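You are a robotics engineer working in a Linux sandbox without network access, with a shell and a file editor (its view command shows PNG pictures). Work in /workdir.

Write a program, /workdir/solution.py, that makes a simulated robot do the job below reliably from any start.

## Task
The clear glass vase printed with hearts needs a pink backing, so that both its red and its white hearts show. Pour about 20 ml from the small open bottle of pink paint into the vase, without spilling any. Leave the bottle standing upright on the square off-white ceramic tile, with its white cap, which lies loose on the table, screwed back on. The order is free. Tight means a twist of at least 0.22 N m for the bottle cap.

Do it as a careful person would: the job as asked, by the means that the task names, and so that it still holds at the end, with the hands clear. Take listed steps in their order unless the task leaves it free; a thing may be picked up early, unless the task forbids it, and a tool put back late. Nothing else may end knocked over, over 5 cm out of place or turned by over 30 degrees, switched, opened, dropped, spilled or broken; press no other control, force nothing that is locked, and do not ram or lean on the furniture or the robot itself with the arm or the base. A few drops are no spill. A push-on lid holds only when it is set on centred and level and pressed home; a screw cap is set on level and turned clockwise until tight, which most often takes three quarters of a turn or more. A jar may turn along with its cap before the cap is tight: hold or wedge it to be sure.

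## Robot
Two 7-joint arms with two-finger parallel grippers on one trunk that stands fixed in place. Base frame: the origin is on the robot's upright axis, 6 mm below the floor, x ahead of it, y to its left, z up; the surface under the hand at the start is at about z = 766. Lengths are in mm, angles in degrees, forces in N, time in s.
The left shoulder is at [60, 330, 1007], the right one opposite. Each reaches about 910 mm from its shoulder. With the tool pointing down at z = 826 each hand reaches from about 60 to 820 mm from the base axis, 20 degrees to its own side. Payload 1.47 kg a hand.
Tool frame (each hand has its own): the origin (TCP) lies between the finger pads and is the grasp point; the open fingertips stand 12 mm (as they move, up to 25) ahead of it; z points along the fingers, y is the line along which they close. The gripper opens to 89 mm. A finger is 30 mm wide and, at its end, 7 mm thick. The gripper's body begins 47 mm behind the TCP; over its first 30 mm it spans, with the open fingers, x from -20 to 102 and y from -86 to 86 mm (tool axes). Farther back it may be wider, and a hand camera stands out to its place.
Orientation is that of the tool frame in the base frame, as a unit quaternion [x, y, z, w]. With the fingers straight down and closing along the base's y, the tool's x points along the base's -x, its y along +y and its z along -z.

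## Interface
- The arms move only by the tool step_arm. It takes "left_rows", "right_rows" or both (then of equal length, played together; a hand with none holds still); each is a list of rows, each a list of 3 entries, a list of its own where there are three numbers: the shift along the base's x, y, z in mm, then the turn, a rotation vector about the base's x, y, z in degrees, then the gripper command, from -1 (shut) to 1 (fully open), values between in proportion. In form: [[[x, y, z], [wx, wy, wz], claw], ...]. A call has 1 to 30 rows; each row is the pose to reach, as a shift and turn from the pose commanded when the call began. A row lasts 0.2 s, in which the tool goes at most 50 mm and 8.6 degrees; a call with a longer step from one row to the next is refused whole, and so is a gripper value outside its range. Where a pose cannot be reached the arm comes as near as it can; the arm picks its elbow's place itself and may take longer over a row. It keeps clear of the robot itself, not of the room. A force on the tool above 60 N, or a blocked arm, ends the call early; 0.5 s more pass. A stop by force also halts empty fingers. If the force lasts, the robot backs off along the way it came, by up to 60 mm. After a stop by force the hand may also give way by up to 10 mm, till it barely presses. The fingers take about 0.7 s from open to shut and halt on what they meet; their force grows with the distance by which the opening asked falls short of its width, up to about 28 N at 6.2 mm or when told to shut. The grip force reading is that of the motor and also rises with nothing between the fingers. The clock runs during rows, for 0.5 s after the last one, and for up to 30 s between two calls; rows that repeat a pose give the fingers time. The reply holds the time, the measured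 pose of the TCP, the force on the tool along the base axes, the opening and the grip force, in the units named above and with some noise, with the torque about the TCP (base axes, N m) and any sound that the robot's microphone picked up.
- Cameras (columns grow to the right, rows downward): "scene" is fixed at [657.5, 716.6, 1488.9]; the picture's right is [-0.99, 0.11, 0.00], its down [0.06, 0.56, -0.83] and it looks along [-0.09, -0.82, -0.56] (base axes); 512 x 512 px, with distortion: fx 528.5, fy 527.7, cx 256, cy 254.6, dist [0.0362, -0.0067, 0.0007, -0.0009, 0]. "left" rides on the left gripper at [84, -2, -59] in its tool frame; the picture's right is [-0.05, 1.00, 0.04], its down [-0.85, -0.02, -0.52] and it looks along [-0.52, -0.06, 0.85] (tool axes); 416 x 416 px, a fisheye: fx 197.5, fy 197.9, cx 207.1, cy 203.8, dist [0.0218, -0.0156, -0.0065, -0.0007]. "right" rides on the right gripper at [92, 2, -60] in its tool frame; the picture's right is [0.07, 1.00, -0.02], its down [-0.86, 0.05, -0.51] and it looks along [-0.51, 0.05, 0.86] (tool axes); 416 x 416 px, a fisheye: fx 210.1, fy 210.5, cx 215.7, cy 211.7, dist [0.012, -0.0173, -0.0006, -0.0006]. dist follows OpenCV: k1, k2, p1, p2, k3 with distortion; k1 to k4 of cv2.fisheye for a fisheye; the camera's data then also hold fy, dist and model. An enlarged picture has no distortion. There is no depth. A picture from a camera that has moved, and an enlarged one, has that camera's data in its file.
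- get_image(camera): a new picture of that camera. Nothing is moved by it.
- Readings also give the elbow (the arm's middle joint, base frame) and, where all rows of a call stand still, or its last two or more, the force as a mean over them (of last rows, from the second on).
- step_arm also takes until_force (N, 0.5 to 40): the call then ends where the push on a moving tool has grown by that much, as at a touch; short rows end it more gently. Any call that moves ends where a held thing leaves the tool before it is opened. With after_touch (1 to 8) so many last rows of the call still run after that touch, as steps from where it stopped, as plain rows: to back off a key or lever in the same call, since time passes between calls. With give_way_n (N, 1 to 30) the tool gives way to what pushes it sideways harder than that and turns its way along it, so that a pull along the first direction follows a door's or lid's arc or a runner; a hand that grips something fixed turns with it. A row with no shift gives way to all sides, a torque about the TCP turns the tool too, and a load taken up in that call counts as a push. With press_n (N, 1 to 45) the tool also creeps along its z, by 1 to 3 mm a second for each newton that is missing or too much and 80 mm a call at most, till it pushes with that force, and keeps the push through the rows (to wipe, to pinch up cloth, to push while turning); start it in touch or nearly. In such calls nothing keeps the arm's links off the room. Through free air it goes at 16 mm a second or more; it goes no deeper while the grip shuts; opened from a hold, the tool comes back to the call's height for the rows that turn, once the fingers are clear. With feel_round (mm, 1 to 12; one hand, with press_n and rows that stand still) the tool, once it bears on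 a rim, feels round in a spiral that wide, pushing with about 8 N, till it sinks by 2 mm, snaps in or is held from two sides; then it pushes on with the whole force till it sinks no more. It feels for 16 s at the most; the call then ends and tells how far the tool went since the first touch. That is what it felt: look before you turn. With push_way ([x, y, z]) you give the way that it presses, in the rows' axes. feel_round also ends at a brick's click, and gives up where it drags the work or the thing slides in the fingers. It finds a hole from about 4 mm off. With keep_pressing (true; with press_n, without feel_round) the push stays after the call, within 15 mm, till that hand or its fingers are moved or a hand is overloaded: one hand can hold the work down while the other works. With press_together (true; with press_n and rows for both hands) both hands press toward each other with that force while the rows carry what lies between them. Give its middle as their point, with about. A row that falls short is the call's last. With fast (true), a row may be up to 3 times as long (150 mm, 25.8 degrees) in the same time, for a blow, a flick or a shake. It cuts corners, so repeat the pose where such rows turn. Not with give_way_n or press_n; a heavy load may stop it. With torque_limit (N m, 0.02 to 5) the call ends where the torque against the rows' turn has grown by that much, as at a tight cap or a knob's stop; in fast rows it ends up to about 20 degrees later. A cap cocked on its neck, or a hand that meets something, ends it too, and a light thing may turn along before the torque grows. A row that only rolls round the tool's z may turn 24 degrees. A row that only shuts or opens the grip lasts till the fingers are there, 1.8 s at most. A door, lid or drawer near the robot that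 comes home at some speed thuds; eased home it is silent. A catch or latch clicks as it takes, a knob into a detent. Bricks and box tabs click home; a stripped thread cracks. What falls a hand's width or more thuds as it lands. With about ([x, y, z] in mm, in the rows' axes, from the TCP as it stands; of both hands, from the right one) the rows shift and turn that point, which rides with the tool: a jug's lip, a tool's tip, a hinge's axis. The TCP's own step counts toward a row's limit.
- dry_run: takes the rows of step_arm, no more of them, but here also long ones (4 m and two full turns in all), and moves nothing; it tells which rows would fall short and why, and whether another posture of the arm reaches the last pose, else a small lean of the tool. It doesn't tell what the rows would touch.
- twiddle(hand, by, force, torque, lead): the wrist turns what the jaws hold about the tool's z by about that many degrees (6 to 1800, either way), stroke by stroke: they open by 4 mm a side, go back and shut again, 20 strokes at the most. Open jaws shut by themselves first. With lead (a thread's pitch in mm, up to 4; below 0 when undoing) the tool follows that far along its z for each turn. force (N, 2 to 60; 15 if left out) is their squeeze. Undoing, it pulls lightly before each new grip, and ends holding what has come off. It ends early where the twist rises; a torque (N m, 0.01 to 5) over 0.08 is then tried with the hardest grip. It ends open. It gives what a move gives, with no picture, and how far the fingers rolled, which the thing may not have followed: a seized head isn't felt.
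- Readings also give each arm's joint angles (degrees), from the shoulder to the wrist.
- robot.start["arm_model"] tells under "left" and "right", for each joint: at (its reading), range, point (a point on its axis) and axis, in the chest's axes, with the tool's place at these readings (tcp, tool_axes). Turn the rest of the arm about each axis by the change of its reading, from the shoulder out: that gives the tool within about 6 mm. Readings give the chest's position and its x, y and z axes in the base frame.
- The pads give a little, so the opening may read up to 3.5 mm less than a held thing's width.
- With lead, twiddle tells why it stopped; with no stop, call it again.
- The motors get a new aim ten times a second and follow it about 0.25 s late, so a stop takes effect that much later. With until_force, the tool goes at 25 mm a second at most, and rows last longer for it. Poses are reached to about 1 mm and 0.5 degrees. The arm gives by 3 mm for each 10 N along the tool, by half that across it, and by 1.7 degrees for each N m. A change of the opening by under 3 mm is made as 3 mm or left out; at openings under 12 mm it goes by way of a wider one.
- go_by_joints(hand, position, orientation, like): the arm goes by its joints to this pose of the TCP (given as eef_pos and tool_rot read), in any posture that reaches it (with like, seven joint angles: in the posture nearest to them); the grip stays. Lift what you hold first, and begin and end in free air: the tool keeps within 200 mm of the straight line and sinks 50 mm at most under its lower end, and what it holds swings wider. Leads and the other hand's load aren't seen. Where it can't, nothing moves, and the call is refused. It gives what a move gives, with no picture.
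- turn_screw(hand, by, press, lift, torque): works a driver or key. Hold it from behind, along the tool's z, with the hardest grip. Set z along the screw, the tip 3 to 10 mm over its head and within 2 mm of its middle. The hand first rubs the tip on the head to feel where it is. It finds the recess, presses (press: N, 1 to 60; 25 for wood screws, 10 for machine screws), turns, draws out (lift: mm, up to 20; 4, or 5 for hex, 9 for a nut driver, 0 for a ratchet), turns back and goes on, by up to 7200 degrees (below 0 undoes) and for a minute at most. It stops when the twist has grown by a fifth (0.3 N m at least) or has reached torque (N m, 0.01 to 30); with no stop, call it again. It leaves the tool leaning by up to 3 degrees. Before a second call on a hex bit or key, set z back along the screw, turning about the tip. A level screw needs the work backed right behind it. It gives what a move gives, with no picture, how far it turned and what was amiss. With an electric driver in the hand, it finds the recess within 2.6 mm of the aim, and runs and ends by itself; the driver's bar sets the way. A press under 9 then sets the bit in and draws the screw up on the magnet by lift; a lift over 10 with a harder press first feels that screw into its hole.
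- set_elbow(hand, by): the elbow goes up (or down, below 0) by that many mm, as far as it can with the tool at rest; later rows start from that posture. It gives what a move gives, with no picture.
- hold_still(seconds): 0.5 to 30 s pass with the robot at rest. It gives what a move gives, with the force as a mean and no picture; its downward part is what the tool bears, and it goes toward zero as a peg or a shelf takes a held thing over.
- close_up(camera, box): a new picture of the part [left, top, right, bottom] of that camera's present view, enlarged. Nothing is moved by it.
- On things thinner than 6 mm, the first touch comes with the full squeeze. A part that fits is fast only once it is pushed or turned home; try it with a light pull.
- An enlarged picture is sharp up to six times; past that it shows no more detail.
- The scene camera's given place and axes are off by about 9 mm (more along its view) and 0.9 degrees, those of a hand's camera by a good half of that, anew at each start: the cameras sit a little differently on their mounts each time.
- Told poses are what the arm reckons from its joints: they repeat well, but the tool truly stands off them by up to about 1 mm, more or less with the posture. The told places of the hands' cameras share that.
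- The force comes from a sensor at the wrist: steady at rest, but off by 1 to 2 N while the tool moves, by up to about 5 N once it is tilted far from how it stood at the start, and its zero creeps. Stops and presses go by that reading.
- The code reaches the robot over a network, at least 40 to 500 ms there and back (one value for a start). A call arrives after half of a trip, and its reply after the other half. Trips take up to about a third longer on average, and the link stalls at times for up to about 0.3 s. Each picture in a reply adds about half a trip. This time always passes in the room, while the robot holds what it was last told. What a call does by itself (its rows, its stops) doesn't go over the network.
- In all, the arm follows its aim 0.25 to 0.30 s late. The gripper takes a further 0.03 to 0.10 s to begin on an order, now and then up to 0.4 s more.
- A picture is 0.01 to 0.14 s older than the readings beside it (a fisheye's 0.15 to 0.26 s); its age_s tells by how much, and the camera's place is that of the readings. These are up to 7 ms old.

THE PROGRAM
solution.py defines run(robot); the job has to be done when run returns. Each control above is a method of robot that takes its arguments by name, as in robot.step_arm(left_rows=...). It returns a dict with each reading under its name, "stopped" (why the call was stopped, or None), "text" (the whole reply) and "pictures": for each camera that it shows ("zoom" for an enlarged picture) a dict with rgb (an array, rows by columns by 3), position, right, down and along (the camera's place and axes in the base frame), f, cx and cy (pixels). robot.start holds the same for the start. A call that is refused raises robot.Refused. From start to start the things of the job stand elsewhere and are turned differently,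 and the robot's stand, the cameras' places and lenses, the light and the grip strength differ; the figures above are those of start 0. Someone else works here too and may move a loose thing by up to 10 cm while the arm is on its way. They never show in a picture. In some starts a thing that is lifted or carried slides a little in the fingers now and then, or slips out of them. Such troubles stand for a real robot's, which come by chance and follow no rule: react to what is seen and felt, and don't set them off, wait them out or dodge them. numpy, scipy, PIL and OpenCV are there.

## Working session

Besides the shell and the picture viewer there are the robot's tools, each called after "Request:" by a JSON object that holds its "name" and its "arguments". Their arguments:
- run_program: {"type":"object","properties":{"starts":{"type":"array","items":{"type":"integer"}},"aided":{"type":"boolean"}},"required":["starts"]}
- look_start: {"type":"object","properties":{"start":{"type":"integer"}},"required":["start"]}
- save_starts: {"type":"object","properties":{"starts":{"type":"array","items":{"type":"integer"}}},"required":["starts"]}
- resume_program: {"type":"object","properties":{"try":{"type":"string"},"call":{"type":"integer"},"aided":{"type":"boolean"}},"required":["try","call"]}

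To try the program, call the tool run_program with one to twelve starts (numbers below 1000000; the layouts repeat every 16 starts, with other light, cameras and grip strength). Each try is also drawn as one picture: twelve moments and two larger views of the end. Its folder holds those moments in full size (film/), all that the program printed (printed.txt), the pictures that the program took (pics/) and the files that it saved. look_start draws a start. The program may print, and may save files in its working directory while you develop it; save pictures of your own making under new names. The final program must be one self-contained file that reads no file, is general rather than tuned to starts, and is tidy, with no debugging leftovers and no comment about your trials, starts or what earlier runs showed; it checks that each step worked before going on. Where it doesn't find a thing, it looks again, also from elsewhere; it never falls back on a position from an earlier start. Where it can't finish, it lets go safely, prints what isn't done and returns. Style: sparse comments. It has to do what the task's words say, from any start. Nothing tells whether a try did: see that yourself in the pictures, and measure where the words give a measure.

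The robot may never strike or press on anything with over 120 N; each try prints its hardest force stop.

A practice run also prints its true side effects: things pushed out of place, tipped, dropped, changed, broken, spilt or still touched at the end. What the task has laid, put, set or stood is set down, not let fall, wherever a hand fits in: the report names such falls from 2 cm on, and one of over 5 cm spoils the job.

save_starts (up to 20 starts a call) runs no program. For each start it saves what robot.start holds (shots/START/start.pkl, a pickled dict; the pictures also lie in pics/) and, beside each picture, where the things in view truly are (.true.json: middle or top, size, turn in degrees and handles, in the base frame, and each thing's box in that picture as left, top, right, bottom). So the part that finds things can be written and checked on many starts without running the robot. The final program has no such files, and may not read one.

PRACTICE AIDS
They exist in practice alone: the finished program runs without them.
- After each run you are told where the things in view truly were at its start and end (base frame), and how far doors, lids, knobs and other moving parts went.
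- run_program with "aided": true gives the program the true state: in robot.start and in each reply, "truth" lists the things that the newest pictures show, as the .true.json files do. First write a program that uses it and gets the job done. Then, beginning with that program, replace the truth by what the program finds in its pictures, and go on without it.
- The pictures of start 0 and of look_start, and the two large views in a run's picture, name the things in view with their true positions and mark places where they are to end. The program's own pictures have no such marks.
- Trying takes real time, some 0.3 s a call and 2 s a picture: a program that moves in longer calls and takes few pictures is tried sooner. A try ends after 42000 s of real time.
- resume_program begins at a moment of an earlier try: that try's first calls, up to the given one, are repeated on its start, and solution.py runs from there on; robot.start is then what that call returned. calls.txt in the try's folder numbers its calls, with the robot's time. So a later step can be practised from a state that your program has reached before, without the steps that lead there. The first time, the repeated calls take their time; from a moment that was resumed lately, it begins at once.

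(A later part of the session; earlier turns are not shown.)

```bash
cd /workdir/my && ls && wc -l p*.py && cat p4_job.py
```

```text
a.png
b.png
c.png
capl.sh
dbg.py
e1.py
e2.py
e3.py
e4.py
e5.py
e6.py
ed.py
inhand.py
kin.py
lib0.py
logs.py
mk.py
mont.py
mounts.pkl
o.txt
o1.txt
old
p1_geom.py
p2_vision.py
p3_arm.py
p4_job.py
pud.py
pudshow.py
show.py
simpost.py
t1.py
t10.py
t11.py
t12.py
t13.py
t14.py
t15.py
t2.py
t3.py
t4.py
t5.py
t6.py
t7.py
t8.py
t9.py
tr.py
util.py
vis.py
x1.py
   91 p1_geom.py
  280 p2_vision.py
  156 p3_arm.py
  480 p4_job.py
   21 pud.py
    8 pudshow.py
 1036 total


# ---------------------------------------------------------------- paint

AMOUNT = 20.0          # ml
PUDDLE_DEPTH = 0.43    # cm, while the paint spreads freely
LIP_DEPTH = 5.0        # mm that the paint stands over the lip as it stops running
VASE_FLOOR = 14.0
FLOOR_GRID = np.moveaxis(np.mgrid[-55:55:0.5, -55:55:0.5, :1][..., 0], 0, -1)


def paint_kept(tilt):
    """The ml that stay in the bottle at this tilt."""
    h, x = np.mgrid[1.75:BOTTLE.height:0.5, -16:16:0.2]
    r = np.interp(h, BOTTLE.h[1:-1], BOTTLE.r[1:-1]) - 1.05
    c, s = np.cos(np.radians(tilt)), np.sin(np.radians(tilt))
    level = max(height * c for height, _ in BOTTLE.rings) - BOTTLE.bore * s + LIP_DEPTH
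    return 2 * np.sqrt(np.maximum(r * r - x * x, 0))[h * c - x * s < level].sum() * 0.5 * 0.2 / 1000


TILTS = np.arange(112.0, 40, -2)
KEPT = np.array([paint_kept(tilt) for tilt in TILTS])


def disc(size):
    return cv2.getStructuringElement(cv2.MORPH_ELLIPSE, (size, size))


def puddle_area(bare, now):
    """The square cm that have turned pink between two colour maps of the vase's floor."""
    red, blue, _ = np.subtract(now, bare)
    pinker = (red + 0.6 * blue) * (norm(FLOOR_GRID) < 43)
    paint = cv2.morphologyEx(np.uint8(pinker > max(0.1, 0.4 * np.quantile(pinker, 0.99))), cv2.MORPH_OPEN, disc(3))
    paint = cv2.morphologyEx(cv2.morphologyEx(paint, cv2.MORPH_CLOSE, disc(21)), cv2.MORPH_OPEN, disc(15))
    blots, _ = cv2.findContours(paint, cv2.RETR_EXTERNAL, cv2.CHAIN_APPROX_SIMPLE)
    return max((cv2.contourArea(cv2.convexHull(blot)) for blot in blots), default=0) * 0.05 ** 2


# ---------------------------------------------------------------- the job

BOTTLE_GRIP = 52.0
GRIPPER_CORNERS = np.array([(x, side * y, z) for x in (-15, 15) for side in (-1, 1)
                            for y, z in ((27, 24), (30, -15), (65, -47))], float)
GRIPPER_DISCS = np.array([(x, side * y, r) for side in (-1, 1) for x, y, r in (
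    (15, 36, 14), (-15, 42, 14), (-45, 56, 22), (-90, 0, 55), (-150, 0, 50), (-210, 0, 55))], float)
PARKED_JOINTS = [-45, 90, 85, 140, 0, -45, -90]
LEFT_YAW, RIGHT_YAW = -62, 28


class Job:
    def __init__(self, robot):
        readings = dict(robot.start)
        self.left, self.right = Hand(robot, "left", readings), Hand(robot, "right", readings)
        self.scene = Eye(robot, "scene")
        self.table, self.seen = 762.0, {}
        self.bottle, self.bottle_size, self.sightings = BOTTLE, 1.0, []
        self.roll, self.kept, self.fills, self.bare_floor = 0.0, 48.0, [], None

    def point(self, x, y, height=0.0):
        return np.array([x, y, self.table + height])

    def spot(self, shape, height=0.0):
        return self.point(*self.seen[shape].p[:2], height)

    def outward(self, hand, p, dip, yaw=0.0):
        return Pose(p, tool(hand.chain.radial(p) + yaw, dip))

    def left_aside(self):
        self.left.swing(Pose(self.point(640, 330, 340), tool(0, 45)))

    # ------------------------------------------------------------ finding

    def survey(self):
        self.scene.adapt()
        for shape in (BOTTLE, VASE, CAP, TILE):
            self.spy(shape, [self.scene])
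        for hand, y in ((self.left, 160), (self.right, -120)):
            hand.open_to(89)
            for x in (700, 770, 630):
                hand.swing(self.outward(hand, self.point(x, y, 340), 45))
                if hand.eye.calibrate():
                    break
            else:
                raise Trouble(f"the {hand.name} camera does not show its fingers")

    def spy(self, shape, eyes):
        """Look where the thing was last seen, then round that place, then all over the table."""
        def looks():
            if shape in self.seen:
                last = replace(self.seen[shape], p=self.spot(shape))
                for eye in eyes:
                    yield eye.measure(shape, last, 35) or eye.search(shape, last.p, 135)
            for eye in eyes:
                yield eye.search(shape, self.point(680, -60), 330)

        pose = next(filter(None, looks()), None)
        if pose:
            self.seen[shape] = pose
        return pose

    def lookout(self, hand, spot):
        """A pose with the camera over a spot, the fingers out of its way."""
        out = (spot - hand.chain.shoulder) * [1, 1, 0]
        reach = np.clip(norm(out) - 70, 380, 700)
        return self.outward(hand, spot - out + unit(out) * reach + UP * 310, np.interp(reach, [420, 620], [90, 45]))

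    def beside(self, shape):
        """A pose for the left camera to one side of a thing that the right hand works at."""
        above, distance = self.spot(shape, 215), 280 if shape is TILE else 230
        places = [above + heading(self.right.chain.radial(above) + side) * (distance + more)
                  for side in np.arange(102.0, 20, -6) for more in range(0, 100, 10)]
        p = min(places, key=lambda p: max(abs(norm((p - self.left.chain.shoulder)[:2]) - 650), 170))
        return self.outward(self.left, p, 50, -15)

    def find(self, shape, hand):
        """The free hand looks for a thing, from several places if need be."""
        other, y = (self.left, -130) if hand is self.right else (self.right, 220)
        poses = [self.lookout(hand, self.point(x, y + dy)) for x, dy in ((620, -50), (780, 0), (480, 0), (620, 80))]
        if shape in self.seen:
            poses.insert(0, self.lookout(hand, self.spot(shape)) if hand is self.right else self.beside(shape))
        for pose in poses:
            with suppress(Trouble):
                hand.swing(pose)
            if self.spy(shape, [hand.eye, other.eye, self.scene]):
                return
        raise Hopeless(f"the {shape.name} is not found standing")

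    def confirm(self, shape, eye, doubt, least=0.72):
        pose = eye.measure(shape, replace(self.seen[shape], p=self.spot(shape)), doubt, least)
        if pose is None:
            raise Trouble(f"the {shape.name} is not where it was")
        self.seen[shape] = pose

    def level(self):
        """The table's height and the bottle's size, from how large it first looks from three heights."""
        eye, seen = (self.right.pose @ self.right.eye.place).p, self.seen[self.bottle]
        if len(self.sightings) < 3:
            self.sightings.append((1, (eye[2] - self.table) / seen.size, eye[2]))
            rows = np.array([*self.sightings, (0, 150, 150)])
            self.table, self.bottle_size = np.linalg.lstsq(rows[:, :2], rows[:, 2], rcond=None)[0]
        self.seen[self.bottle] = Pose(eye + (seen.p - eye) * self.bottle_size / seen.size, size=self.bottle_size)

    # ------------------------------------------------------------ taking and setting down

    def pick(self, shape, R, offset, roll=0):
        """Come down on a thing by stages, looking at each, then take and lift it."""
        hand = self.right
        hand.open_to(66)
        hand.swing(Pose(self.spot(shape, 170) + offset, R), roll)
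        for height, doubt in ((70, 35), (0, 12), (None, 6)):
            self.confirm(shape, hand.eye, doubt)
            if shape is self.bottle:
                self.level()
            if height is not None:
                goal = self.spot(shape, height) + offset
                hand.move(Pose(np.r_[goal[:2], hand.pose.p[2]], R))
                hand.move(Pose(goal, R), 10, until_force=6)
        hand.shut_on(shape, self.seen[shape])
        stopped = hand.follow(hand.line(Pose(UP * 60) @ hand.pose, 5))
        if stopped or hand.see_load() > 6:
            self.let_go(65)
            raise Trouble(f"the {shape.name} slid in the fingers")
        hand.rise(140, 15)
        hand.see_load()

    def bottle_axes(self):
        """Tool axes for taking the bottle with room between the gripper and the vase."""
        foot = self.spot(self.bottle)
        radial, vase = self.right.chain.radial(foot), self.seen.get(VASE, Pose()).p - foot

        def merit(yaw):
            room = norm(GRIPPER_DISCS[:, :2] - (vase @ turn(UP * (radial + yaw)))[:2]) - GRIPPER_DISCS[:, 2]
            return min(room.min() - VASE.radius, 18) - 0.1 * abs(yaw + 12)

        return tool(radial + max(range(-40, 32, 4), key=merit), 30)

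    def take_bottle(self):
        self.left_aside()
        self.find(self.bottle, self.right)
        R = self.bottle_axes()
        toward_tips = np.clip(self.vase_distance() - 880, 3, 12)
        self.pick(self.bottle, R, UP * BOTTLE_GRIP - heading(bearing(R[:, 2])) * toward_tips, 40)

    def set_down(self, foot):
        hand = self.right
        for height in (70, 30, 20):
            hand.see_load()
            hand.move(hand.holding(foot + UP * height, hand.pose.R), 12)
        self.let_go(34)

    def let_go(self, depth):
        """Lower the right hand's load till it stands, and leave it there."""
        hand, shape = self.right, self.right.load
        if not hand.touch_down(depth):
            raise Trouble(f"the {shape.name} met nothing to stand on")
        self.seen[shape] = Pose(hand.held.p, size=hand.grip.size)
        hand.open_to(60)
        hand.rise(70, 10)
        hand.rise(110)

    def put_back(self):
        hand, foot = self.right, self.spot(self.right.load)
        dip = angle(hand.grip.axis) - 90
        yaw = hand.chain.radial(foot) if hand.load is CAP else bearing(self.bottle_axes()[:, 2])
        hand.swing(hand.holding(foot + UP * 200, tool(yaw, dip)), 40 * (dip < 45))
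        self.set_down(foot)

    # ------------------------------------------------------------ from hand to hand

    def meeting_place(self):
        return self.point(575, -60, 200)

    def parking_pose(self):
        return Pose(self.point(600, 130, 230), tool(-45, 0))

    def offer(self):
        """The left hand holds the bottle upright at the meeting place."""
        for _ in range(3):
            self.left.move(self.left.holding(self.meeting_place(), tool(LEFT_YAW, 0)))
            if self.left.see_load(0) < 3:
                return
        raise Trouble("the bottle keeps sliding in the left hand")

    def pass_to_left(self):
        left, right, R = self.left, self.right, tool(LEFT_YAW, 0)
        left.swing(self.parking_pose(), seed=PARKED_JOINTS)
        left.open_to(62)
        right.swing(right.holding(self.meeting_place(), tool(RIGHT_YAW, 30)))
        for short in (80, 4):
            if right.see_load() > 2:
                right.move(right.holding(self.meeting_place(), tool(RIGHT_YAW, 30)), 8)
            left.move(Pose(right.held.at(9) - R[:, 2] * short, R), 15)
        left.shut_on(self.bottle, right.held)
        right.open_to(58)
        right.rise(75)
        left.see_load()

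    def pass_to_right(self):
        left, right, R = self.left, self.right, tool(RIGHT_YAW, 65)
        right.open_to(58)
        above = Pose(self.meeting_place() + UP * 140, R)
        (right.move if norm(right.pose.p - above.p) < 60 else right.swing)(above)
        self.offer()
        right.move(Pose(left.held.at(min(left.grip_height + 53, self.bottle.height + 4)), R), 12, until_force=8)
        right.shut_on(self.bottle, left.held)
        left.open_to(62)
        self.withdraw_left()

    def withdraw_left(self):
        self.left.move(self.left.pose @ Pose(-UP * 70))
        self.left.move(Pose(self.point(600, 300, 300), tool(-25, 20)))
        self.left.open_to(89)

    def bottle_into(self, hand):
        """Get the bottle into this hand, from wherever it is."""
        if self.right.load is CAP:
            self.put_back()
        if hand.load:
            return
        if hand is self.left:
            self.bottle_into(self.right)
            self.pass_to_left()
        elif self.left.load:
            self.pass_to_right()
        else:
            self.take_bottle()

    # ------------------------------------------------------------ pouring

    def vase_distance(self):
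        return norm((self.seen.get(VASE, Pose()).p - self.right.chain.shoulder)[:2])

    def pouring_axes(self, roll):
        dip = np.interp(self.vase_distance(), [860, 885], [30, 15])
        return tool(self.right.chain.radial(self.spot(VASE)) - 12, dip) @ turn(-UP * roll)

    def pouring_pose(self, roll):
        """The hand rolled this far, the bottle's mouth over the vase and all clear of the rim."""
        grip, vase, R = self.right.grip, self.seen[VASE], self.pouring_axes(roll)
        mouth = grip.at(BOTTLE.height)
        short = max(self.vase_distance() - 900 - mouth[2], 0)
        if short > 26:
            raise Trouble("the vase is out of reach")
        lowest = min((GRIPPER_CORNERS @ R[2]).min(), grip.p @ R[2] - BOTTLE.radius)
        p = vase.p - heading(self.right.chain.radial(vase.p)) * short - R @ mouth
        return Pose(np.r_[p[:2], vase.at(VASE.height)[2] + np.interp(roll, [0, 65], [35, 12]) - lowest], R)

    def tilt_to(self, tilt):
        hand, rolls = self.right, np.arange(0, 151.0, 3)
        roll = np.interp(tilt, [angle(self.pouring_axes(r) @ hand.grip.axis) for r in rolls], rolls)
        poses = [self.pouring_pose(r) for r in np.linspace(self.roll, roll, int(abs(roll - self.roll) / 4) + 2)]
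        self.roll = roll
        hand.arrive(poses[-1], hand.follow(hand.line(poses[1], 10) + poses[2:]))

    def check_pouring_grip(self):
        self.right.see_load(3)
        if self.right.grip.at(BOTTLE.height)[0] < 19:
            raise Trouble("the bottle has slid too far to pour past the fingers")

    def vase_floor(self):
        middle = self.seen[VASE].at(VASE_FLOOR)
        view = self.left.eye.look_at(middle, 52)
        return [sample(plane, view.project(middle + FLOOR_GRID)) for plane in view.colour]

    def pour(self):
        hand = self.right
        self.left_aside()
        if hand.load:
            self.put_back()
        self.find(VASE, hand)
        self.take_bottle()
        for _ in range(4):
            expected = self.spot(VASE)
            hand.swing(self.pouring_pose(0), 40)
            self.find(VASE, self.left)
            if norm(self.spot(VASE) - expected) < 25:
                break
            self.left_aside()
        self.confirm(VASE, self.left.eye, 25)
        self.check_pouring_grip()
        try:
            for tilt in (25, 50):
                self.tilt_to(tilt)
                self.check_pouring_grip()
            self.confirm(VASE, self.left.eye, 8)
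            self.meter()
        finally:
            if hand.load:
                self.tilt_to(min(angle(hand.held.axis), 50))
                hand.call("hold_still", seconds=2)
                self.tilt_to(0)
            self.roll = 0.0

    def meter(self):
        """Tilt by steps. The growing puddle tells how full the bottle was, and so how far to go."""
        if not self.fills:
            self.bare_floor = self.vase_floor()
        while True:
            goal = max(np.median(self.fills) - AMOUNT, KEPT[1]) if self.fills else 0.6 * AMOUNT
            if self.kept < goal + 0.4:
                break
            self.kept = max(self.kept - 4, goal)
            self.tilt_to(np.interp(self.kept, KEPT * self.bottle_size ** 3, TILTS))
            self.right.call("hold_still", seconds=2.5)
            area = puddle_area(self.bare_floor, self.vase_floor())
            if 5 < area < 45:
                self.fills.append(self.kept + area * PUDDLE_DEPTH)
            self.check_pouring_grip()
        if not self.fills or np.median(self.fills) - self.kept < 0.85 * AMOUNT:
            raise Hopeless("too little paint is seen in the vase")

    # ------------------------------------------------------------ capping

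    def bring_cap(self):
        right = self.right
        self.left.move(self.parking_pose())
        self.find(CAP, right)
        self.pick(CAP, tool(right.chain.radial(self.spot(CAP)), 90), UP * 29)
        right.swing(Pose(self.meeting_place() + UP * 150, tool(RIGHT_YAW, 90)))

    def cap_over(self, point):
        right, R = self.right, tool(RIGHT_YAW, 90)
        right.see_load(1)
        if norm(right.grip.at(12)[:2]) > 4 or angle(right.grip.axis, -UP) > 5 or right.grip.p[2] > 40:
            raise Trouble("the cap has slid in the fingers")
        right.move(Pose(point - R @ right.grip.p, R), 8)

    def seat_cap(self):
        """Lower the cap on the neck. True if it has sunk past the rim onto the thread."""
        right = self.right
        self.offer()
        if self.left.grip_height > 30:
            raise Trouble("the bottle has slid too deep into the left hand")
        bottle = self.left.held
        self.cap_over(bottle.at(BOTTLE.height + 30))
        view = right.eye.look_at([bottle.at(20), bottle.at(BOTTLE.height)], 24)
        seen = fit(BOTTLE, [view], bottle, [3, 3, 1], tilt=1.5)
        mouth = (seen if seen.match > 0.6 else bottle).at(BOTTLE.height)
        self.cap_over(mouth + UP * 6)
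        if not right.touch_down(24):
            return False
        if right.held.p[2] > mouth[2] - 5:
            right.follow([right.pose] * 5, press_n=6, feel_round=5)
        return right.held.p[2] < mouth[2] - 5

    def screw_cap(self):
        """True if the cap has come tight; one that jams early is cocked, and is taken off again."""
        right, turned = self.right, 0
        right.load = None
        for _ in range(2):
            stopped = right.call("twiddle", hand="right", by=900, force=25, torque=0.28, lead=2.5)
            turned += abs(right.readings["fingers rolled"])
            if stopped:
                break
        if "torque" not in stopped:
            raise Trouble("the cap does not come tight")
        if turned < 240:
            right.call("twiddle", hand="right", by=-(turned + 360), force=25, lead=-2.5)
            right.shut_on(CAP, right.held)
        return turned >= 240

    def close_bottle(self):
        left, right = self.left, self.right
        if left.load and left.grip_height > 30:
            self.bottle_into(right)
        self.bottle_into(left)
        self.bring_cap()
        for _ in range(3):
            if self.seat_cap() and self.screw_cap():
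                break
            right.rise(40, 8)
        else:
            raise Trouble("the cap does not go onto the neck")
        right.open_to(50)
        right.rise(45)
        self.seen[CAPPED] = self.seen[BOTTLE]
        self.bottle = left.load = CAPPED
        left.see_load()

    # ------------------------------------------------------------ standing it on the tile

    def stand_on_tile(self):
        left, right = self.left, self.right
        self.bottle_into(right)
        self.find(TILE, left)
        R = tool(right.chain.radial(self.spot(TILE)), 65)
        right.swing(right.holding(self.spot(TILE, 200), R))
        for height in (200, 110, 76):
            right.see_load()
            right.move(right.holding(self.spot(TILE, height), R))
            self.confirm(TILE, left.eye, 20, 0.6)
        self.set_down(self.spot(TILE, TILE.height))
        self.confirm(TILE, left.eye, 20, 0.6)
        if not any(eye.measure(self.bottle, self.seen[self.bottle], 15, 0.65) for eye in (right.eye, left.eye)):
            raise Trouble("the bottle is not seen upright on the tile")

    def empty_hands(self):
        if self.left.load:
            self.bottle_into(self.right)
        if self.right.load:
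            self.left_aside()
            self.put_back()

    # ------------------------------------------------------------ running

    def back_off(self):
        left, right = self.left, self.right
        if not right.load:
            right.open_to(60)
        if not left.load and norm(left.pose.p - self.meeting_place()) < 100:
            left.open_to(62)
            self.withdraw_left()
        clear = self.meeting_place()[2] + 150 if left.load else self.table + 225
        right.rise(max(clear - right.pose.p[2], 0), 12)

    def persist(self, step):
        for attempt in range(5):
            try:
                if attempt:
                    self.back_off()
                step()
                return True
            except Trouble as trouble:
                print(f"Trouble: {trouble}.")
                if isinstance(trouble, Hopeless):
                    break
        with suppress(Trouble):
            self.back_off()
        return False


def run(robot):
    job = Job(robot)
    steps = {"the paint is not poured in full": job.pour, "the cap is not screwed on": job.close_bottle,
             "the bottle does not stand on the tile": job.stand_on_tile}
    ready = job.persist(job.survey)
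    undone = [failure for failure, step in steps.items() if not (ready and job.persist(step))]
    if not job.persist(job.empty_hands):
        undone.append("a hand still holds its load, for want of a safe place")
    print("Not done: " + "; ".join(undone) + "." if undone else "Done.")
```

```bash
cd /workdir/my && cat p2_vision.py
```

```text
# ---------------------------------------------------------------- shapes

def strokes(lines, spacing):
    """Cut lines into short strokes, each a pair of points."""
    parts = []
    for a, b in np.array(lines, float).reshape(-1, 2, 3):
        points = np.linspace(a, b, int(norm(b - a) / spacing) + 2)
        parts.append(np.stack([points[:-1], points[1:]], 1))
    return np.concatenate(parts)


def pink(red, blue, light):
    return (red > 0.25) & (red < 1.0) & (blue > -0.14)


def pale(red, blue, light):
    return (abs(red - 0.08) < 0.22) & (abs(blue + 0.12) < 0.28) & (light > -1.9)


class Edged:
    """A shape of straight edges."""

    def __init__(self, name, lines, spacing, height=0.0, colour=None):
        self.name, self.height, self.colour = name, height, colour
        self.strokes = strokes(lines, spacing)
        self.extent = norm(self.strokes).max()
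        self.spins = np.arange(0, 90, 6.0)

    def outline(self, eye):
        return self.strokes


class Round:
    """A body of revolution: its profile and the rings that show on it, as (height, radius)."""

    def __init__(self, name, profile, rings, bore=0.0, colour=None):
        self.name, self.rings, self.bore, self.colour = name, rings, bore, colour
        self.h, self.r = np.array([(0, 0), *profile, (profile[-1][0], 0)], float).T
        self.height, self.radius = self.h[-1], self.r.max()
        self.extent = np.hypot(self.height / 2, self.radius)
        self.spins = np.zeros(1)

    def outline(self, eye):
        angles = np.arange(0, 360, 9.0)
        arcs = heading(bearing(eye) + angles[:, None] + [-4.5, 4.5])
        dh, dr = np.diff(self.h), np.diff(self.r)
        across, offset = dh * norm(eye[:2]), dh * self.r[1:] + dr * (eye[2] - self.h[1:])
        facing = np.outer(across, np.cos(np.radians(angles))) > offset[:, None]
        parts = [arcs * r + UP * h for h, r in self.rings]
        for h, r, below, above in zip(self.h[1:], self.r[1:], facing, facing[1:]):
            if (h, r) not in self.rings:
                parts.append(arcs[below != above] * r + UP * h)
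        for i in np.flatnonzero(abs(offset) < across):
            for side in (-1, 1):
                out = heading(bearing(eye) + side * np.degrees(np.arccos(offset[i] / across[i])))
                parts.append(strokes([out * self.r[k] + UP * self.h[k] for k in (i, i + 1)], self.height / 16))
        parts = np.concatenate(parts)
        return parts[self.shows(parts.mean(1), eye)] if self.colour else parts

    def shows(self, points, eye):
        rays = points + unit(eye - points) * np.linspace(0, 2, 25)[:, None, None] * self.extent
        inside = norm(rays[..., :2]) < np.interp(rays[..., 2], self.h[1:-1], self.r[1:-1], 0, 0) - 0.2
        at_top = points + (eye - points) * (self.height - points[:, 2:]) / (eye[2] - points[:, 2:] + 1e-9)
        return ~inside.any(0) | (norm(at_top[:, :2]) < self.bore) & (points[:, 2] > 0.8 * self.height)


class Lying:
    """A round body on its side, its top along x."""

    def __init__(self, body):
        self.name, self.colour, self.extent, self.body = "lying " + body.name, body.colour, body.extent, body
        self.height, self.spins = 2 * body.radius, np.arange(0, 360, 12.0)
        self.inner = Pose(np.array([-body.height / 2, 0, body.radius]), turn([0, 90, 0]))

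    def outline(self, eye):
        return self.body.outline((self.inner.inverse @ Pose(eye)).p) @ self.inner.R.T + self.inner.p


BODY = [(0, 15.5), (1.5, 16.5), (62.5, 16.5), (70.5, 10.5)]
BOTTLE = Round("paint bottle", BODY + [(82.5, 10.5)], [(82.5, 10.5), (82.5, 9.45), (69.7, 9.45)], 9.45, pink)
CAP = Round("cap", [(0, 13.7), (22.4, 13.7), (23.8, 13.1)], [(23.8, 13.1)], colour=pale)
CAPPED = Round("capped bottle", BODY + [(71, 13.7), (93.4, 13.7), (94.8, 13.1)],
               [(71, 13.7), (94.8, 13.1)], colour=lambda *colour: pink(*colour) | pale(*colour))
VASE = Round("vase", [(0, 40.5), (4, 41.5), (146, 42.3)], [(146, 42.3), (146, 40.6), (11, 41.3)])
LYING = {body: Lying(body) for body in (BOTTLE, CAP, CAPPED)}
TILE = Edged("tile", heading(np.add.outer([0.0, 90, 180, 270], [-45, 45])) * 106 + UP * 5, 12, 6.0, pale)
FINGERS = Edged("fingers", [np.multiply(line, [1, side, 1]) for side in (-1, 1) for line in (
    [(-11, 44.4, 10.3), (11, 44.4, 10.3)], [(-14.7, 44.4, -26), (-14.7, 44.4, 7)],
    [(9.4, 55.7, 0), (9.4, 55.7, 7)], [(9.4, 56.95, -26), (9.4, 56.95, -5)],
    [(13.3, 47, 11.6), (13.3, 50.5, 11.6)])], 2)


# ---------------------------------------------------------------- pictures

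class View:
    def __init__(self, picture, correction, white):
        self.lens, self.rgb, self.white = picture, picture["rgb"], white
        axes = np.column_stack([picture[key] for key in ("right", "down", "along")])
        self.pose = correction @ Pose(np.array(picture["position"], float), axes)

    def project(self, points):
        lens, q = self.lens, (points - self.pose.p) @ self.pose.R
        if lens.get("model") == "fisheye":
            r = np.hypot(q[..., 0], q[..., 1]) + 1e-9
            t = np.arctan2(r, q[..., 2])
            k = t * np.polyval([*lens["dist"][::-1], 1], np.minimum(t, 1.4) ** 2) / r
        else:
            k = 1 / np.maximum(q[..., 2], 1.0)
            if lens.get("model"):
                k = k * np.polyval([*lens["dist"][1::-1], 1], np.minimum(norm(q[..., :2]) * k, 1.2) ** 2)
        return q[..., :2] * k[..., None] * [lens["f"], lens.get("fy", lens["f"])] + [lens["cx"], lens["cy"]]

    @cached_property
    def tone(self):
        return cv2.GaussianBlur(np.log(self.rgb.astype(np.float32) + 12), (0, 0), 0.8)

    @cached_property
    def edges(self):
        """Each pixel's edge as a vector at twice its angle, of length 1 where it is distinct."""
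        gx, gy = cv2.Scharr(self.tone, -1, 1, 0) / 32, cv2.Scharr(self.tone, -1, 0, 1) / 32
        xx, xy, yy = (gx * gx).sum(-1), (gx * gy).sum(-1), (gy * gy).sum(-1)
        grain = 8 * float(np.quantile(xx + yy, 0.25)) + 3e-5
        return np.dstack([yy - xx, -2 * xy]) / (cv2.dilate(xx + yy, None) + grain)[..., None]

    @property
    def colour(self):
        """Logarithms of red to green, blue to green and brightness, against the work top's white."""
        colour = self.tone[..., [0, 2, 1]] - self.tone[..., [1]] * np.float32([1, 1, 0])
        return np.moveaxis(colour - self.white, -1, 0)

    def balance(self):
        colour = self.colour[:, self.rgb.max(-1) < 250]
        self.white = self.white + np.median(colour[:, colour[2] >= np.quantile(colour[2], 0.7)], 1)

    def mask(self, shape):
        return np.float32(shape.colour(*self.colour) if shape.colour else np.ones(self.rgb.shape[:2]))

    def outline(self, shape, pose):
        return self.project(shape.outline((pose.inverse @ self.pose).p) @ pose.R.T * pose.size + pose.p)[None]


def sample(image, pixels):
    return cv2.remap(image, np.clip(pixels, -9, 9999).astype(np.float32), None, cv2.INTER_LINEAR)


def blurred(image, sigma):
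    return cv2.GaussianBlur(image, (0, 0), sigma)


def agreement(edges, pixels, enough):
    """How well the picture's edges run along the strokes, up to 1, for each of many outlines."""
    dx, dy = np.moveaxis(pixels[:, :, 1] - pixels[:, :, 0], -1, 0)
    length = np.hypot(dx, dy) + 1e-6
    seen = sample(edges, (pixels[:, :, 0] + pixels[:, :, 1]) / 2)
    along = (seen[..., 0] * (dx * dx - dy * dy) + seen[..., 1] * 2 * dx * dy) / length ** 2
    return np.average(np.clip(along / enough, -1, 1), 1, length)


def coloured(mask, pixels):
    """1 for each outline whose inside has the colour, down to 0.2 for one without it."""
    rim = pixels[:, :, 0]
    middle = (rim.min(1, keepdims=True) + rim.max(1, keepdims=True)) / 2
    inside = middle + (rim - middle) * np.resize([0.85, 0.65, 0.4], (rim.shape[1], 1))
    return np.clip(sample(mask, inside).mean(1) * 2.5, 0.2, 1)


def sweep(shape, view, middle, reach):
    """Likely poses on the table round the middle, the best first."""
    step = 7 if shape is TILE else 4
    edges, mask = blurred(view.edges, step / 3.3), view.mask(shape)
    block = (np.mgrid[:16, :16, :1].reshape(3, -1).T - [8, 8, 0]) * step
    n = int(np.ceil(reach / 8 / step))
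    found = []
    for index in np.ndindex(n, n):
        centre = middle + np.r_[np.array(index) - (n - 1) / 2, 0] * 16 * step
        for R in turn(np.outer(shape.spins, UP)):
            outline = shape.outline(R.T @ (view.pose.p - centre)) @ R.T
            pixels = view.project(outline[::len(outline) // 70 + 1] + (centre + block)[:, None, None])
            match = agreement(edges, pixels, 0.25) * coloured(mask, pixels)
            found.append(Pose(centre + block[match.argmax()], R, match=match.max()))
    found = sorted((pose for pose in found if pose.match > 0.35), key=lambda pose: -pose.match)[:60]
    return [a for i, a in enumerate(found) if all(norm(a.p - b.p) > shape.extent / 2 for b in found[:i])]


def fit(shape, views, guess, shift, tilt=0.0, spin=0.0, grow=0.0, attempts=3):
    """The pose whose outline follows the edges best, within these bounds along the guess's own axes."""
    bounds = np.r_[np.ones(3) * shift, np.ones(2) * tilt, spin, grow]

    def placed(tries):
        change = tries * bounds
        R, size = guess.R @ turn(change[:, 3:6]), guess.size * (1 + change[:, 6])
        return guess.p + change[:, :3] @ guess.R.T + (guess.axis - R[:, :, 2]) * 0.8 * shape.height, R, size

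    def evolve(seed):
        rng = np.random.default_rng(seed)
        tries = rng.uniform(-1, 1, (3000, 7))
        tries[:600] *= np.linspace(0, 0.5, 600)[:, None]
        pose = guess
        for coarse in 0.82 ** np.arange(26):
            p, R, size = placed(tries)
            match = 0
            for view in views:
                eye = (pose.inverse @ view.pose).p
                reach = view.lens["f"] * bounds[:3].max() / norm(eye - UP * shape.height / 2)
                blur = np.clip(reach * coarse / (40, 20, 10)[seed % 3], 1.2, 14)
                points = shape.outline(eye).reshape(-1, 3) @ (R * size[:, None, None]).transpose(0, 2, 1)
                pixels = view.project(points + p[:, None]).reshape(len(p), -1, 2, 2)
                match = match + agreement(blurred(view.edges, blur), pixels, 0.5 / blur if coarse > 0.1 else 1)
            order = np.argsort(-match * (1 - 0.01 * (tries ** 2).sum(1)))[:40]
            pose = Pose(p[order[0]], R[order[0]], size[order[0]], match[order[0]])
            a, b, c = tries[rng.choice(order, (3, 260))]
            bred = a + (b - c) * rng.uniform(0, 1, (260, 1)) ** 2 + rng.normal(0, 0.1 * coarse, (260, 7))
            tries = np.vstack([tries[order], np.clip(bred, -1, 1)])
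        return pose

    best = max(map(evolve, range(attempts)), key=lambda pose: pose.match)
    best.match = sum(agreement(blurred(view.edges, 1.2), view.outline(shape, best), 0.25)[0] for view in views)
    return best


class Eye:
    """A camera, fixed or riding on a hand."""

    def __init__(self, robot, name, carrier=Pose):
        self.robot, self.name, self.carrier = robot, name, carrier
        self.mount_error, self.white = Pose(), np.float32(0)
        self.whole = self.place = None

    def view(self, picture):
        return View(picture, self.carrier() @ self.mount_error.inverse @ self.carrier().inverse, self.white)

    def look(self):
        return self.view(self.robot.get_image(camera=self.name)["pictures"][self.name])

    def adapt(self):
        self.whole = self.look()
        self.whole.balance()
        self.white, self.place = self.whole.white, self.carrier().inverse @ self.whole.pose

    def look_at(self, points, radius):
        """A picture just large enough for balls round these points, or None where they are out of view."""
        self.whole.pose = camera = self.carrier() @ self.place
        circle, size = heading(np.arange(0, 360, 30.0)) * radius, len(self.whole.rgb)
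        rim = self.whole.project(np.vstack([p + circle @ swivel(unit(p - camera.p)) for p in np.atleast_2d(points)]))
        middle, half = (rim.min(0) + rim.max(0)) / 2, max(np.ptp(rim, axis=0).max() / 2, size / 14)
        if abs(middle - size / 2).max() > size / 2 + half / 2:
            return None
        if half > 0.4 * size:
            return self.look()
        middle = np.clip(middle, half, size - half)
        box = [int(edge) for edge in (*(middle - half), *(middle + half))]
        return self.view(self.robot.close_up(camera=self.name, box=box)["pictures"]["zoom"])

    def calibrate(self):
        """Find how the camera sits on its hand from where the open fingers appear."""
        self.adapt()
        hand = self.carrier()
        views = [self.look_at(hand.p + hand.R @ [0, y, -5], 33) for y in (-47, 47)]
        fingers = fit(FINGERS, views, fit(FINGERS, views, hand, 22, attempts=6), 4, tilt=2, spin=2)
        if fingers.match > 0.75:
            self.mount_error = hand.inverse @ fingers
            self.place = self.mount_error.inverse @ self.place
        return fingers.match > 0.75

    def measure(self, shape, guess, doubt, least=0.72):
        """The pose of a thing that stands near the guess, or None."""
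        view = self.look_at(guess.at(shape.height / 2), shape.extent + 0.7 * doubt + 3)
        if view is None:
            return None
        pose = fit(shape, [view], replace(guess, size=1.0), [doubt, doubt, 0],
                   spin=8 * (len(shape.spins) > 1), grow=0.08)
        pose.match *= coloured(view.mask(shape), view.outline(shape, pose))[0]
        return pose if pose.match > least else None

    def search(self, shape, middle, reach):
        view = self.look_at(middle + UP * shape.height / 2, reach + shape.extent)
        guesses = sweep(shape, view, middle, reach)[:4] if view else []
        return next(filter(None, (self.measure(shape, guess, 14) for guess in guesses)), None)
```

```bash
cd /workdir/my && cat p1_geom.py p3_arm.py; cat mk.py dbg.py x1.py show.py
```

```text
"""Pour 20 ml of pink paint into the vase, cap the bottle and stand it on the tile."""
from contextlib import suppress
from dataclasses import dataclass, field, replace
from functools import cached_property

import cv2
import numpy as np
from scipy.optimize import least_squares
from scipy.spatial.transform import Rotation

UP = np.array([0.0, 0.0, 1.0])
LEVEL = np.eye(3)


class Trouble(Exception):
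    """A step did not work."""


class NoWay(Trouble):
    """The robot refused a move."""


class Hopeless(Trouble):
    """A step did not work, and trying it again would not help."""


# ---------------------------------------------------------------- geometry

def norm(v):
    return np.linalg.norm(v, axis=-1)


def unit(v):
    v = np.asarray(v, float)
    return v / (norm(v)[..., None] + 1e-12)


def turn(degrees):
    return Rotation.from_rotvec(np.radians(degrees)).as_matrix()


def turn_of(matrix):
    return np.degrees(Rotation.from_matrix(matrix).as_rotvec())


def heading(degrees):
    a = np.radians(degrees)
    return np.stack([np.cos(a), np.sin(a), np.zeros_like(a)], -1)


def bearing(v):
    return np.degrees(np.arctan2(v[1], v[0]))


def angle(a, b=UP):
    return np.degrees(np.arccos(np.clip(a @ b, -1, 1)))


def swivel(a, b=UP):
    """The least turn that takes direction a to b."""
    return turn(unit(np.cross(a, b)) * angle(a, b))


def tool(yaw, dip):
    """Tool axes: fingers toward yaw and dip below level, closing level, camera on top."""
    c, s = np.cos(np.radians(dip)), np.sin(np.radians(dip))
    x, z = s * heading(yaw) + c * UP, c * heading(yaw) - s * UP
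    return np.column_stack([x, np.cross(z, x), z])


@dataclass
class Pose:
    """Place and axes; of a thing, its foot, with its size against the usual and how well it was seen."""
    p: np.ndarray = field(default_factory=lambda: np.zeros(3))
    R: np.ndarray = field(default_factory=lambda: LEVEL)
    size: float = 1.0
    match: float = 0.0

    def __matmul__(self, other):
        return replace(other, p=self.p + self.R @ other.p, R=self.R @ other.R)

    @property
    def inverse(self):
        return Pose(-self.R.T @ self.p, self.R.T)

    @property
    def axis(self):
        return self.R[:, 2]

    def at(self, height):
        return self.p + self.axis * height * self.size


# ---------------------------------------------------------------- arms

class Chain:
    """Kinematics of one arm."""

    def __init__(self, model, chest):
        self.at = np.array(model["at"])
        self.range = np.array(model["range"]).T
        self.points = np.array(model["point"]) + chest
        self.axes = unit(model["axis"])
        self.tcp = np.array(model["tcp"]) + chest
        self.tool = np.array(model["tool_axes"]).T
        self.shoulder = self.points[0]

    def forward(self, joints):
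        R, shift = LEVEL, np.zeros(3)
        for point, Q in zip(self.points, turn(self.axes * (joints - self.at)[:, None])):
            shift, R = shift + R @ (point - Q @ point), R @ Q
        return R @ self.tcp + shift, R @ self.tool

    def posture(self, pose, roll=0, seed=None):
        """Elbow-up joints for a pose, the forearm rolled by about roll."""
        def error(joints):
            p, R = self.forward(joints)
            return np.r_[p - pose.p, 5 * turn_of(R @ pose.R.T), 0.03 * (joints[4] - roll), 0.01 * joints[2]]

        if seed is None:
            seed = [self.axes[0, 2] * self.radial(pose.p), 25, 0, 110, roll, 10, 0]
        return least_squares(error, seed, bounds=tuple(self.range), max_nfev=60).x

    def radial(self, p):
        return bearing(p - self.shoulder)


class Hand:
    def __init__(self, robot, name, readings):
        self.robot, self.name, self.readings = robot, name, readings
        self.chain = Chain(robot.start["arm_model"][name], np.array(readings["chest position"]))
        self.eye = Eye(robot, name, lambda: self.pose)
        self.claw = 1.0
        self.load = self.grip = None

    def read(self, key):
        return np.array(self.readings[f"{self.name}_{key}"], float)

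    @property
    def pose(self):
        return Pose(self.read("eef_pos"), Rotation.from_quat(self.read("tool_rot")).as_matrix())

    @property
    def gap(self):
        return float(self.read("finger_gap"))

    @property
    def held(self):
        return self.pose @ self.grip

    @property
    def grip_height(self):
        return self.grip.inverse.p[2]

    def call(self, control, **arguments):
        """Returns why the call was stopped, or ''."""
        try:
            reply = getattr(self.robot, control)(**arguments)
        except self.robot.Refused as refusal:
            raise NoWay(f"a move of the {self.name} arm was refused: {refusal}")
        self.readings.update(reply)
        if self.load and self.gap < 8:
            name, self.load = self.load.name, None
            raise Trouble(f"the {name} slipped out of the {self.name} hand")
        return reply["stopped"] or ""

    def follow(self, poses, **options):
        """Go through the poses, one a row."""
        start = self.pose
        for i in range(0, len(poses), 28):
            part = poses[i:i + 28]
            rows = [[(to.p - start.p).tolist(), turn_of(to.R @ start.R.T).tolist(), self.claw] for to in part]
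            stopped = self.call("step_arm", **{self.name + "_rows": rows}, **options)
            if stopped:
                return stopped
            start = part[-1]
        return ""

    def line(self, goal, step):
        start = self.pose
        twist = turn_of(goal.R @ start.R.T)
        n = int(max(norm(goal.p - start.p) / step, norm(twist) / 6)) + 1
        return [Pose(start.p + (goal.p - start.p) * t, turn(twist * t) @ start.R) for t in np.arange(1, n + 1) / n]

    def arrive(self, goal, stopped):
        if stopped or norm(self.pose.p - goal.p) > 8:
            raise Trouble(f"the {self.name} arm stopped short: {stopped or 'out of reach'}")

    def move(self, goal, step=20, **options):
        self.arrive(goal, self.follow(self.line(goal, step) + [goal], **options))

    def rise(self, height, step=20):
        self.move(Pose(UP * height) @ self.pose, step)

    def touch_down(self, depth):
        return bool(self.follow(self.line(Pose(-UP * depth) @ self.pose, 2), until_force=4))

    def swing(self, goal, roll=0, seed=None):
        """Go through free air by the joints, into a known posture; if refused, half of the way straight."""
        way = dict(hand=self.name, position=goal.p.tolist(), like=self.chain.posture(goal, roll, seed).tolist(),
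                   orientation=Rotation.from_matrix(goal.R).as_quat().tolist())
        for _ in range(2):
            with suppress(NoWay):
                return self.arrive(goal, self.call("go_by_joints", **way))
            line = self.line(goal, 20)
            self.move(line[len(line) // 2])
        self.arrive(goal, self.call("go_by_joints", **way))

    def open_to(self, gap):
        self.claw, self.load = float(np.clip(gap / 44.4 - 1, -1, 1)), None
        self.arrive(self.pose, self.follow([self.pose] * 2))

    def shut_on(self, shape, pose):
        grip = self.pose.inverse @ pose
        self.open_to(0)
        if not 2 * shape.r[-2] * pose.size - 4 < self.gap < 2 * shape.radius * pose.size + 3:
            self.open_to(60)
            raise Trouble(f"the fingers missed the {shape.name}")
        self.load, self.grip = shape, between_pads(grip)

    def see_load(self, least=2.0):
        """See how the load sits in the fingers by now. Returns how far it has slid."""
        shape, before = self.load, self.held
        for sag, doubt, attempts in ((0, 6, 1), (14, 22, 6)):
            guess = Pose(-UP * sag * before.axis[2] ** 2) @ before
            guess = self.pose @ between_pads(self.pose.inverse @ guess)
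            view = self.eye.look_at([guess.at(10), before.at(shape.height - 10)], shape.radius + 6 + doubt / 2)
            pose = fit(shape, [view or self.eye.look()], guess, [doubt, 3, 1.3 * doubt], [3, doubt], attempts=attempts)
            grip = between_pads(self.pose.inverse @ pose)
            slid = max(norm(grip.at(h) - self.grip.at(h)) for h in (shape.height / 2, shape.height))
            if pose.match > 0.83 and slid < 4:
                break
        if pose.match < 0.6:
            raise Trouble(f"the {shape.name} is not seen in the {self.name} hand")
        if slid > least:
            self.grip = grip
        return slid

    def holding(self, foot, R):
        """The pose, with axes near R, that holds the load upright with its foot there."""
        R = swivel(R @ self.grip.axis) @ R
        return Pose(foot - R @ self.grip.p, R)


def between_pads(grip):
    """Shut pads centre a round thing and line it up."""
    return replace(grip, p=grip.p * [1, 0, 1], R=turn([0, bearing(grip.axis[[2, 0]]), 0]))
import sys
s=''.join(open('/workdir/my/'+f).read() for f in('p1_geom.py','p2_vision.py','p3_arm.py','p4_job.py'))
O={'log':'pass',
'dry':'''def meter(self):
        b = self.vase_floor(); self.tilt_to(56); puddle_area(b, self.vase_floor())
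    Job.meter = meter''',
'dump':'''def dump(self):
        if self.bare_floor: puddle_area(self.bare_floor, self.vase_floor())
        h = self.right; self.left.swing(Pose(self.point(640, 330, 340), tool(0, 45)))
        P = Pose(self.spot(BOTTLE, 250), self.bottle_axes()); h.swing(P, 40); h.rise(-60)
        for r in (90, 170): h.move(Pose(P.p - UP * 60, P.R @ turn(-UP * r)))
        h.call("hold_still", seconds=6); raise StopIteration
    Job.pass_to_left = dump''',
}
O['all']=O['dump']+'\n    Job.pour = lambda self: (self.find(VASE, self.right), self.take_bottle(), dump(self))'
if len(sys.argv)>1:
    o=O[sys.argv[1]] if sys.argv[1] in O else open(sys.argv[1]).read().strip().replace('\n','\n    ')
    s+=open('/workdir/my/dbg.py').read().replace('OVERRIDES',o)
open('/workdir/solution.py','w').write(s); compile(s,'s','exec'); print(len(s.split('\n')),'lines')


# ---- development harness
import pickle, time, traceback
_run = run
def run(robot):
    np.set_printoptions(precision=1, suppress=True, linewidth=170)
    t0 = time.time(); T = {}; log = []; lines = []; st = {'n': 0, 'clock': 0}
    N = {BOTTLE: 'paint bottle', CAPPED: 'paint bottle', VASE: 'heart print vase', CAP: 'bottle cap', TILE: 'ceramic tile'}
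    def say(*a, loud=False):
        lines.append('%3d %5.1f ' % (st['n'], st['clock']) + ' '.join(map(str, a)))
        if loud: print(lines[-1])
    class Spy:
        Refused, start = robot.Refused, robot.start
        def __getattr__(self, name):
            def call(**k):
                st['n'] += 1
                try: r = getattr(robot, name)(**k)
                except robot.Refused: st['n'] -= 1; say('REFUSED', name, k.get('hand'), np.array(k.get('position')), loud=True); raise
                k.get('feel_round') and say('FEEL', r.get('the right tool went since the first touch'), loud=True); st['clock'] = r.get('clock', st['clock'])
                if name in ('get_image', 'close_up'):
                    T.clear(); st['pic'] = list(r['pictures'].values())[0]
                    for t in r.get('truth') or []:
                        if not (t['name'] in ('bottle cap', 'paint bottle') and t['centre'][0] > 940): T[t['name']] = t
                if r.get('stopped'): say('STOP', name, r['stopped'][:90], r.get('right_eef_pos'), r.get('right_finger_gap'), r.get('left_finger_gap'))
                if name == 'twiddle': say('twiddle', {k: v for k, v in r.items() if 'roll' in k}, r['right_eef_pos'], loud=True)
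                if name == 'go_by_joints' and abs(np.subtract(r[k['hand'] + '_joint angles'], k['like'])).max() > 10: say('POSTURE', r[k['hand'] + '_joint angles'], np.array(k['like']), loud=True)
                if 'right_elbow' in r and r['right_elbow'][1] < -350 and st['clock'] > 60: say('ELBOW', r['right_elbow'])
                return r
            return call
    G = globals(); _fit, _pud = fit, puddle_area
    def fit2(shape, views, guess, *a, **k):
        f = _fit(shape, views, guess, *a, **k); t = T.get(N.get(shape)); e = ''
        if t: e = f.at(t['size'][2] / 2) - t['centre'], t['tilt']
        say('fit', shape.name, traceback.extract_stack()[-3].name, traceback.extract_stack()[-2].name, f.p, 'tilt %.1f size %.3f match %.2f' % (angle(f.axis), f.size, f.match), 'err', *e)
        log.append(dict(n=st['n'], kind=shape.name, pics=[(v.lens, v.pose.p, v.pose.R, v.white) for v in views], guess=vars(guess).copy(), pose=vars(f).copy(), args=(a, k), truth=t))
        return f
    def pud2(bare, now):
        a = _pud(bare, now); j = st['job']; t = T.get('paint bottle'); v = j.left.eye.view(st['pic']); vase = j.seen[VASE]
        say('puddle %.1f kept %.1f tilt %.1f' % (a, j.kept or 0, angle(j.right.held.axis)), np.array(j.fills), loud=a > 0)
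        log.append(dict(n=st['n'], kind='puddle', pics=[(v.lens, v.pose.p, v.pose.R, v.white)], pose=vars(vase).copy(), area=a, kept=j.kept, bare=bare, now=now, tilt=angle(j.right.held.axis), clock=st['clock']))
        return a
    G['fit'], G['puddle_area'] = fit2, pud2
    def wrap(cls, name):
        f = getattr(cls, name)
        def g(self, *a, **k):
            if cls is Job: st['job'] = self; say('>', name)
            before = getattr(self, 'grip', None)
            r = f(self, *a, **k)
            if name == 'see_load' and r > 2 and self.grip is not before: say('SLID', self.name, self.load.name, self.grip.at(self.load.height) - before.at(self.load.height), '%.1f' % angle(self.grip.axis, before.axis), loud=r > 5.5)
            if name == 'level': say('table %.1f size %.3f' % (self.table, self.bottle_size), T.get('paint bottle', {}).get('foot_top_z'))
            return r
        setattr(cls, name, g)
    OVERRIDES
    for n in ('survey', 'take_bottle', 'pour', 'pass_to_left', 'bring_cap', 'close_bottle', 'pass_to_right', 'stand_on_tile', 'set_down', 'put_back', 'back_off', 'level', 'find', 'pick', 'seat_cap', 'screw_cap', 'offer'): wrap(Job, n)
    wrap(Hand, 'see_load')
    try: _run(Spy())
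    except StopIteration: pass
    except Exception: traceback.print_exc()
    print('real', round(time.time() - t0), 'clock', st['clock'], 'calls', st['n'])
    open('log.txt', 'w').write('\n'.join(lines) + '\n'); pickle.dump(log, open('fits.pkl', 'wb'))
def exp(self):
    h = self.right; self.table = 756.0; self.left_aside(); self.find(CAP, h)
    spot = self.point(560, -150); yaw = h.chain.radial(spot); shape = CAP
    for k in range(3):
        c = self.spot(shape); R = tool(h.chain.radial(c) if k == 0 else yaw, 108)
        h.open_to(66); h.swing(Pose(c + UP * 200, R))
        for z in (110, 30):
            h.move(Pose(self.spot(shape, z) + heading(yaw) * 6, R), 10, until_force=6); self.confirm(shape, h.eye, 12, 0.3)
        h.shut_on(CAP, self.seen[shape]); h.rise(60, 10); h.rise(120)
        h.swing(Pose(spot + UP * 200, tool(yaw, 30)), 40); h.rise(-150); self.let_go(35)
        shape = CAP if k == 1 else LYING[CAP]
        self.seen[shape] = Pose(spot + heading(yaw) * 15, turn(UP * (yaw + 180 * (k == 0))))
        self.spy(shape, [h.eye]); self.confirm(shape, h.eye, 6, 0.3)
        h.swing(self.lookout(h, self.spot(shape))); self.confirm(shape, h.eye, 6, 0.3)
    raise StopIteration
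Job.pour = exp
from vis import *
ims=[label(cv2.resize(draw(e['shape'],e['v'],e['pose']),(416,416)),'%s %d %.2f'%(e['run'][4:],e['n'],e['pose'].match)) for e in fits(sys.argv[1]) if eval(sys.argv[2],{**e,'e':e})]
print(len(ims)); mont(ims[:int(sys.argv[5]) if len(sys.argv)>5 else 20],'a.png',int(sys.argv[3]),float(sys.argv[4]))
```

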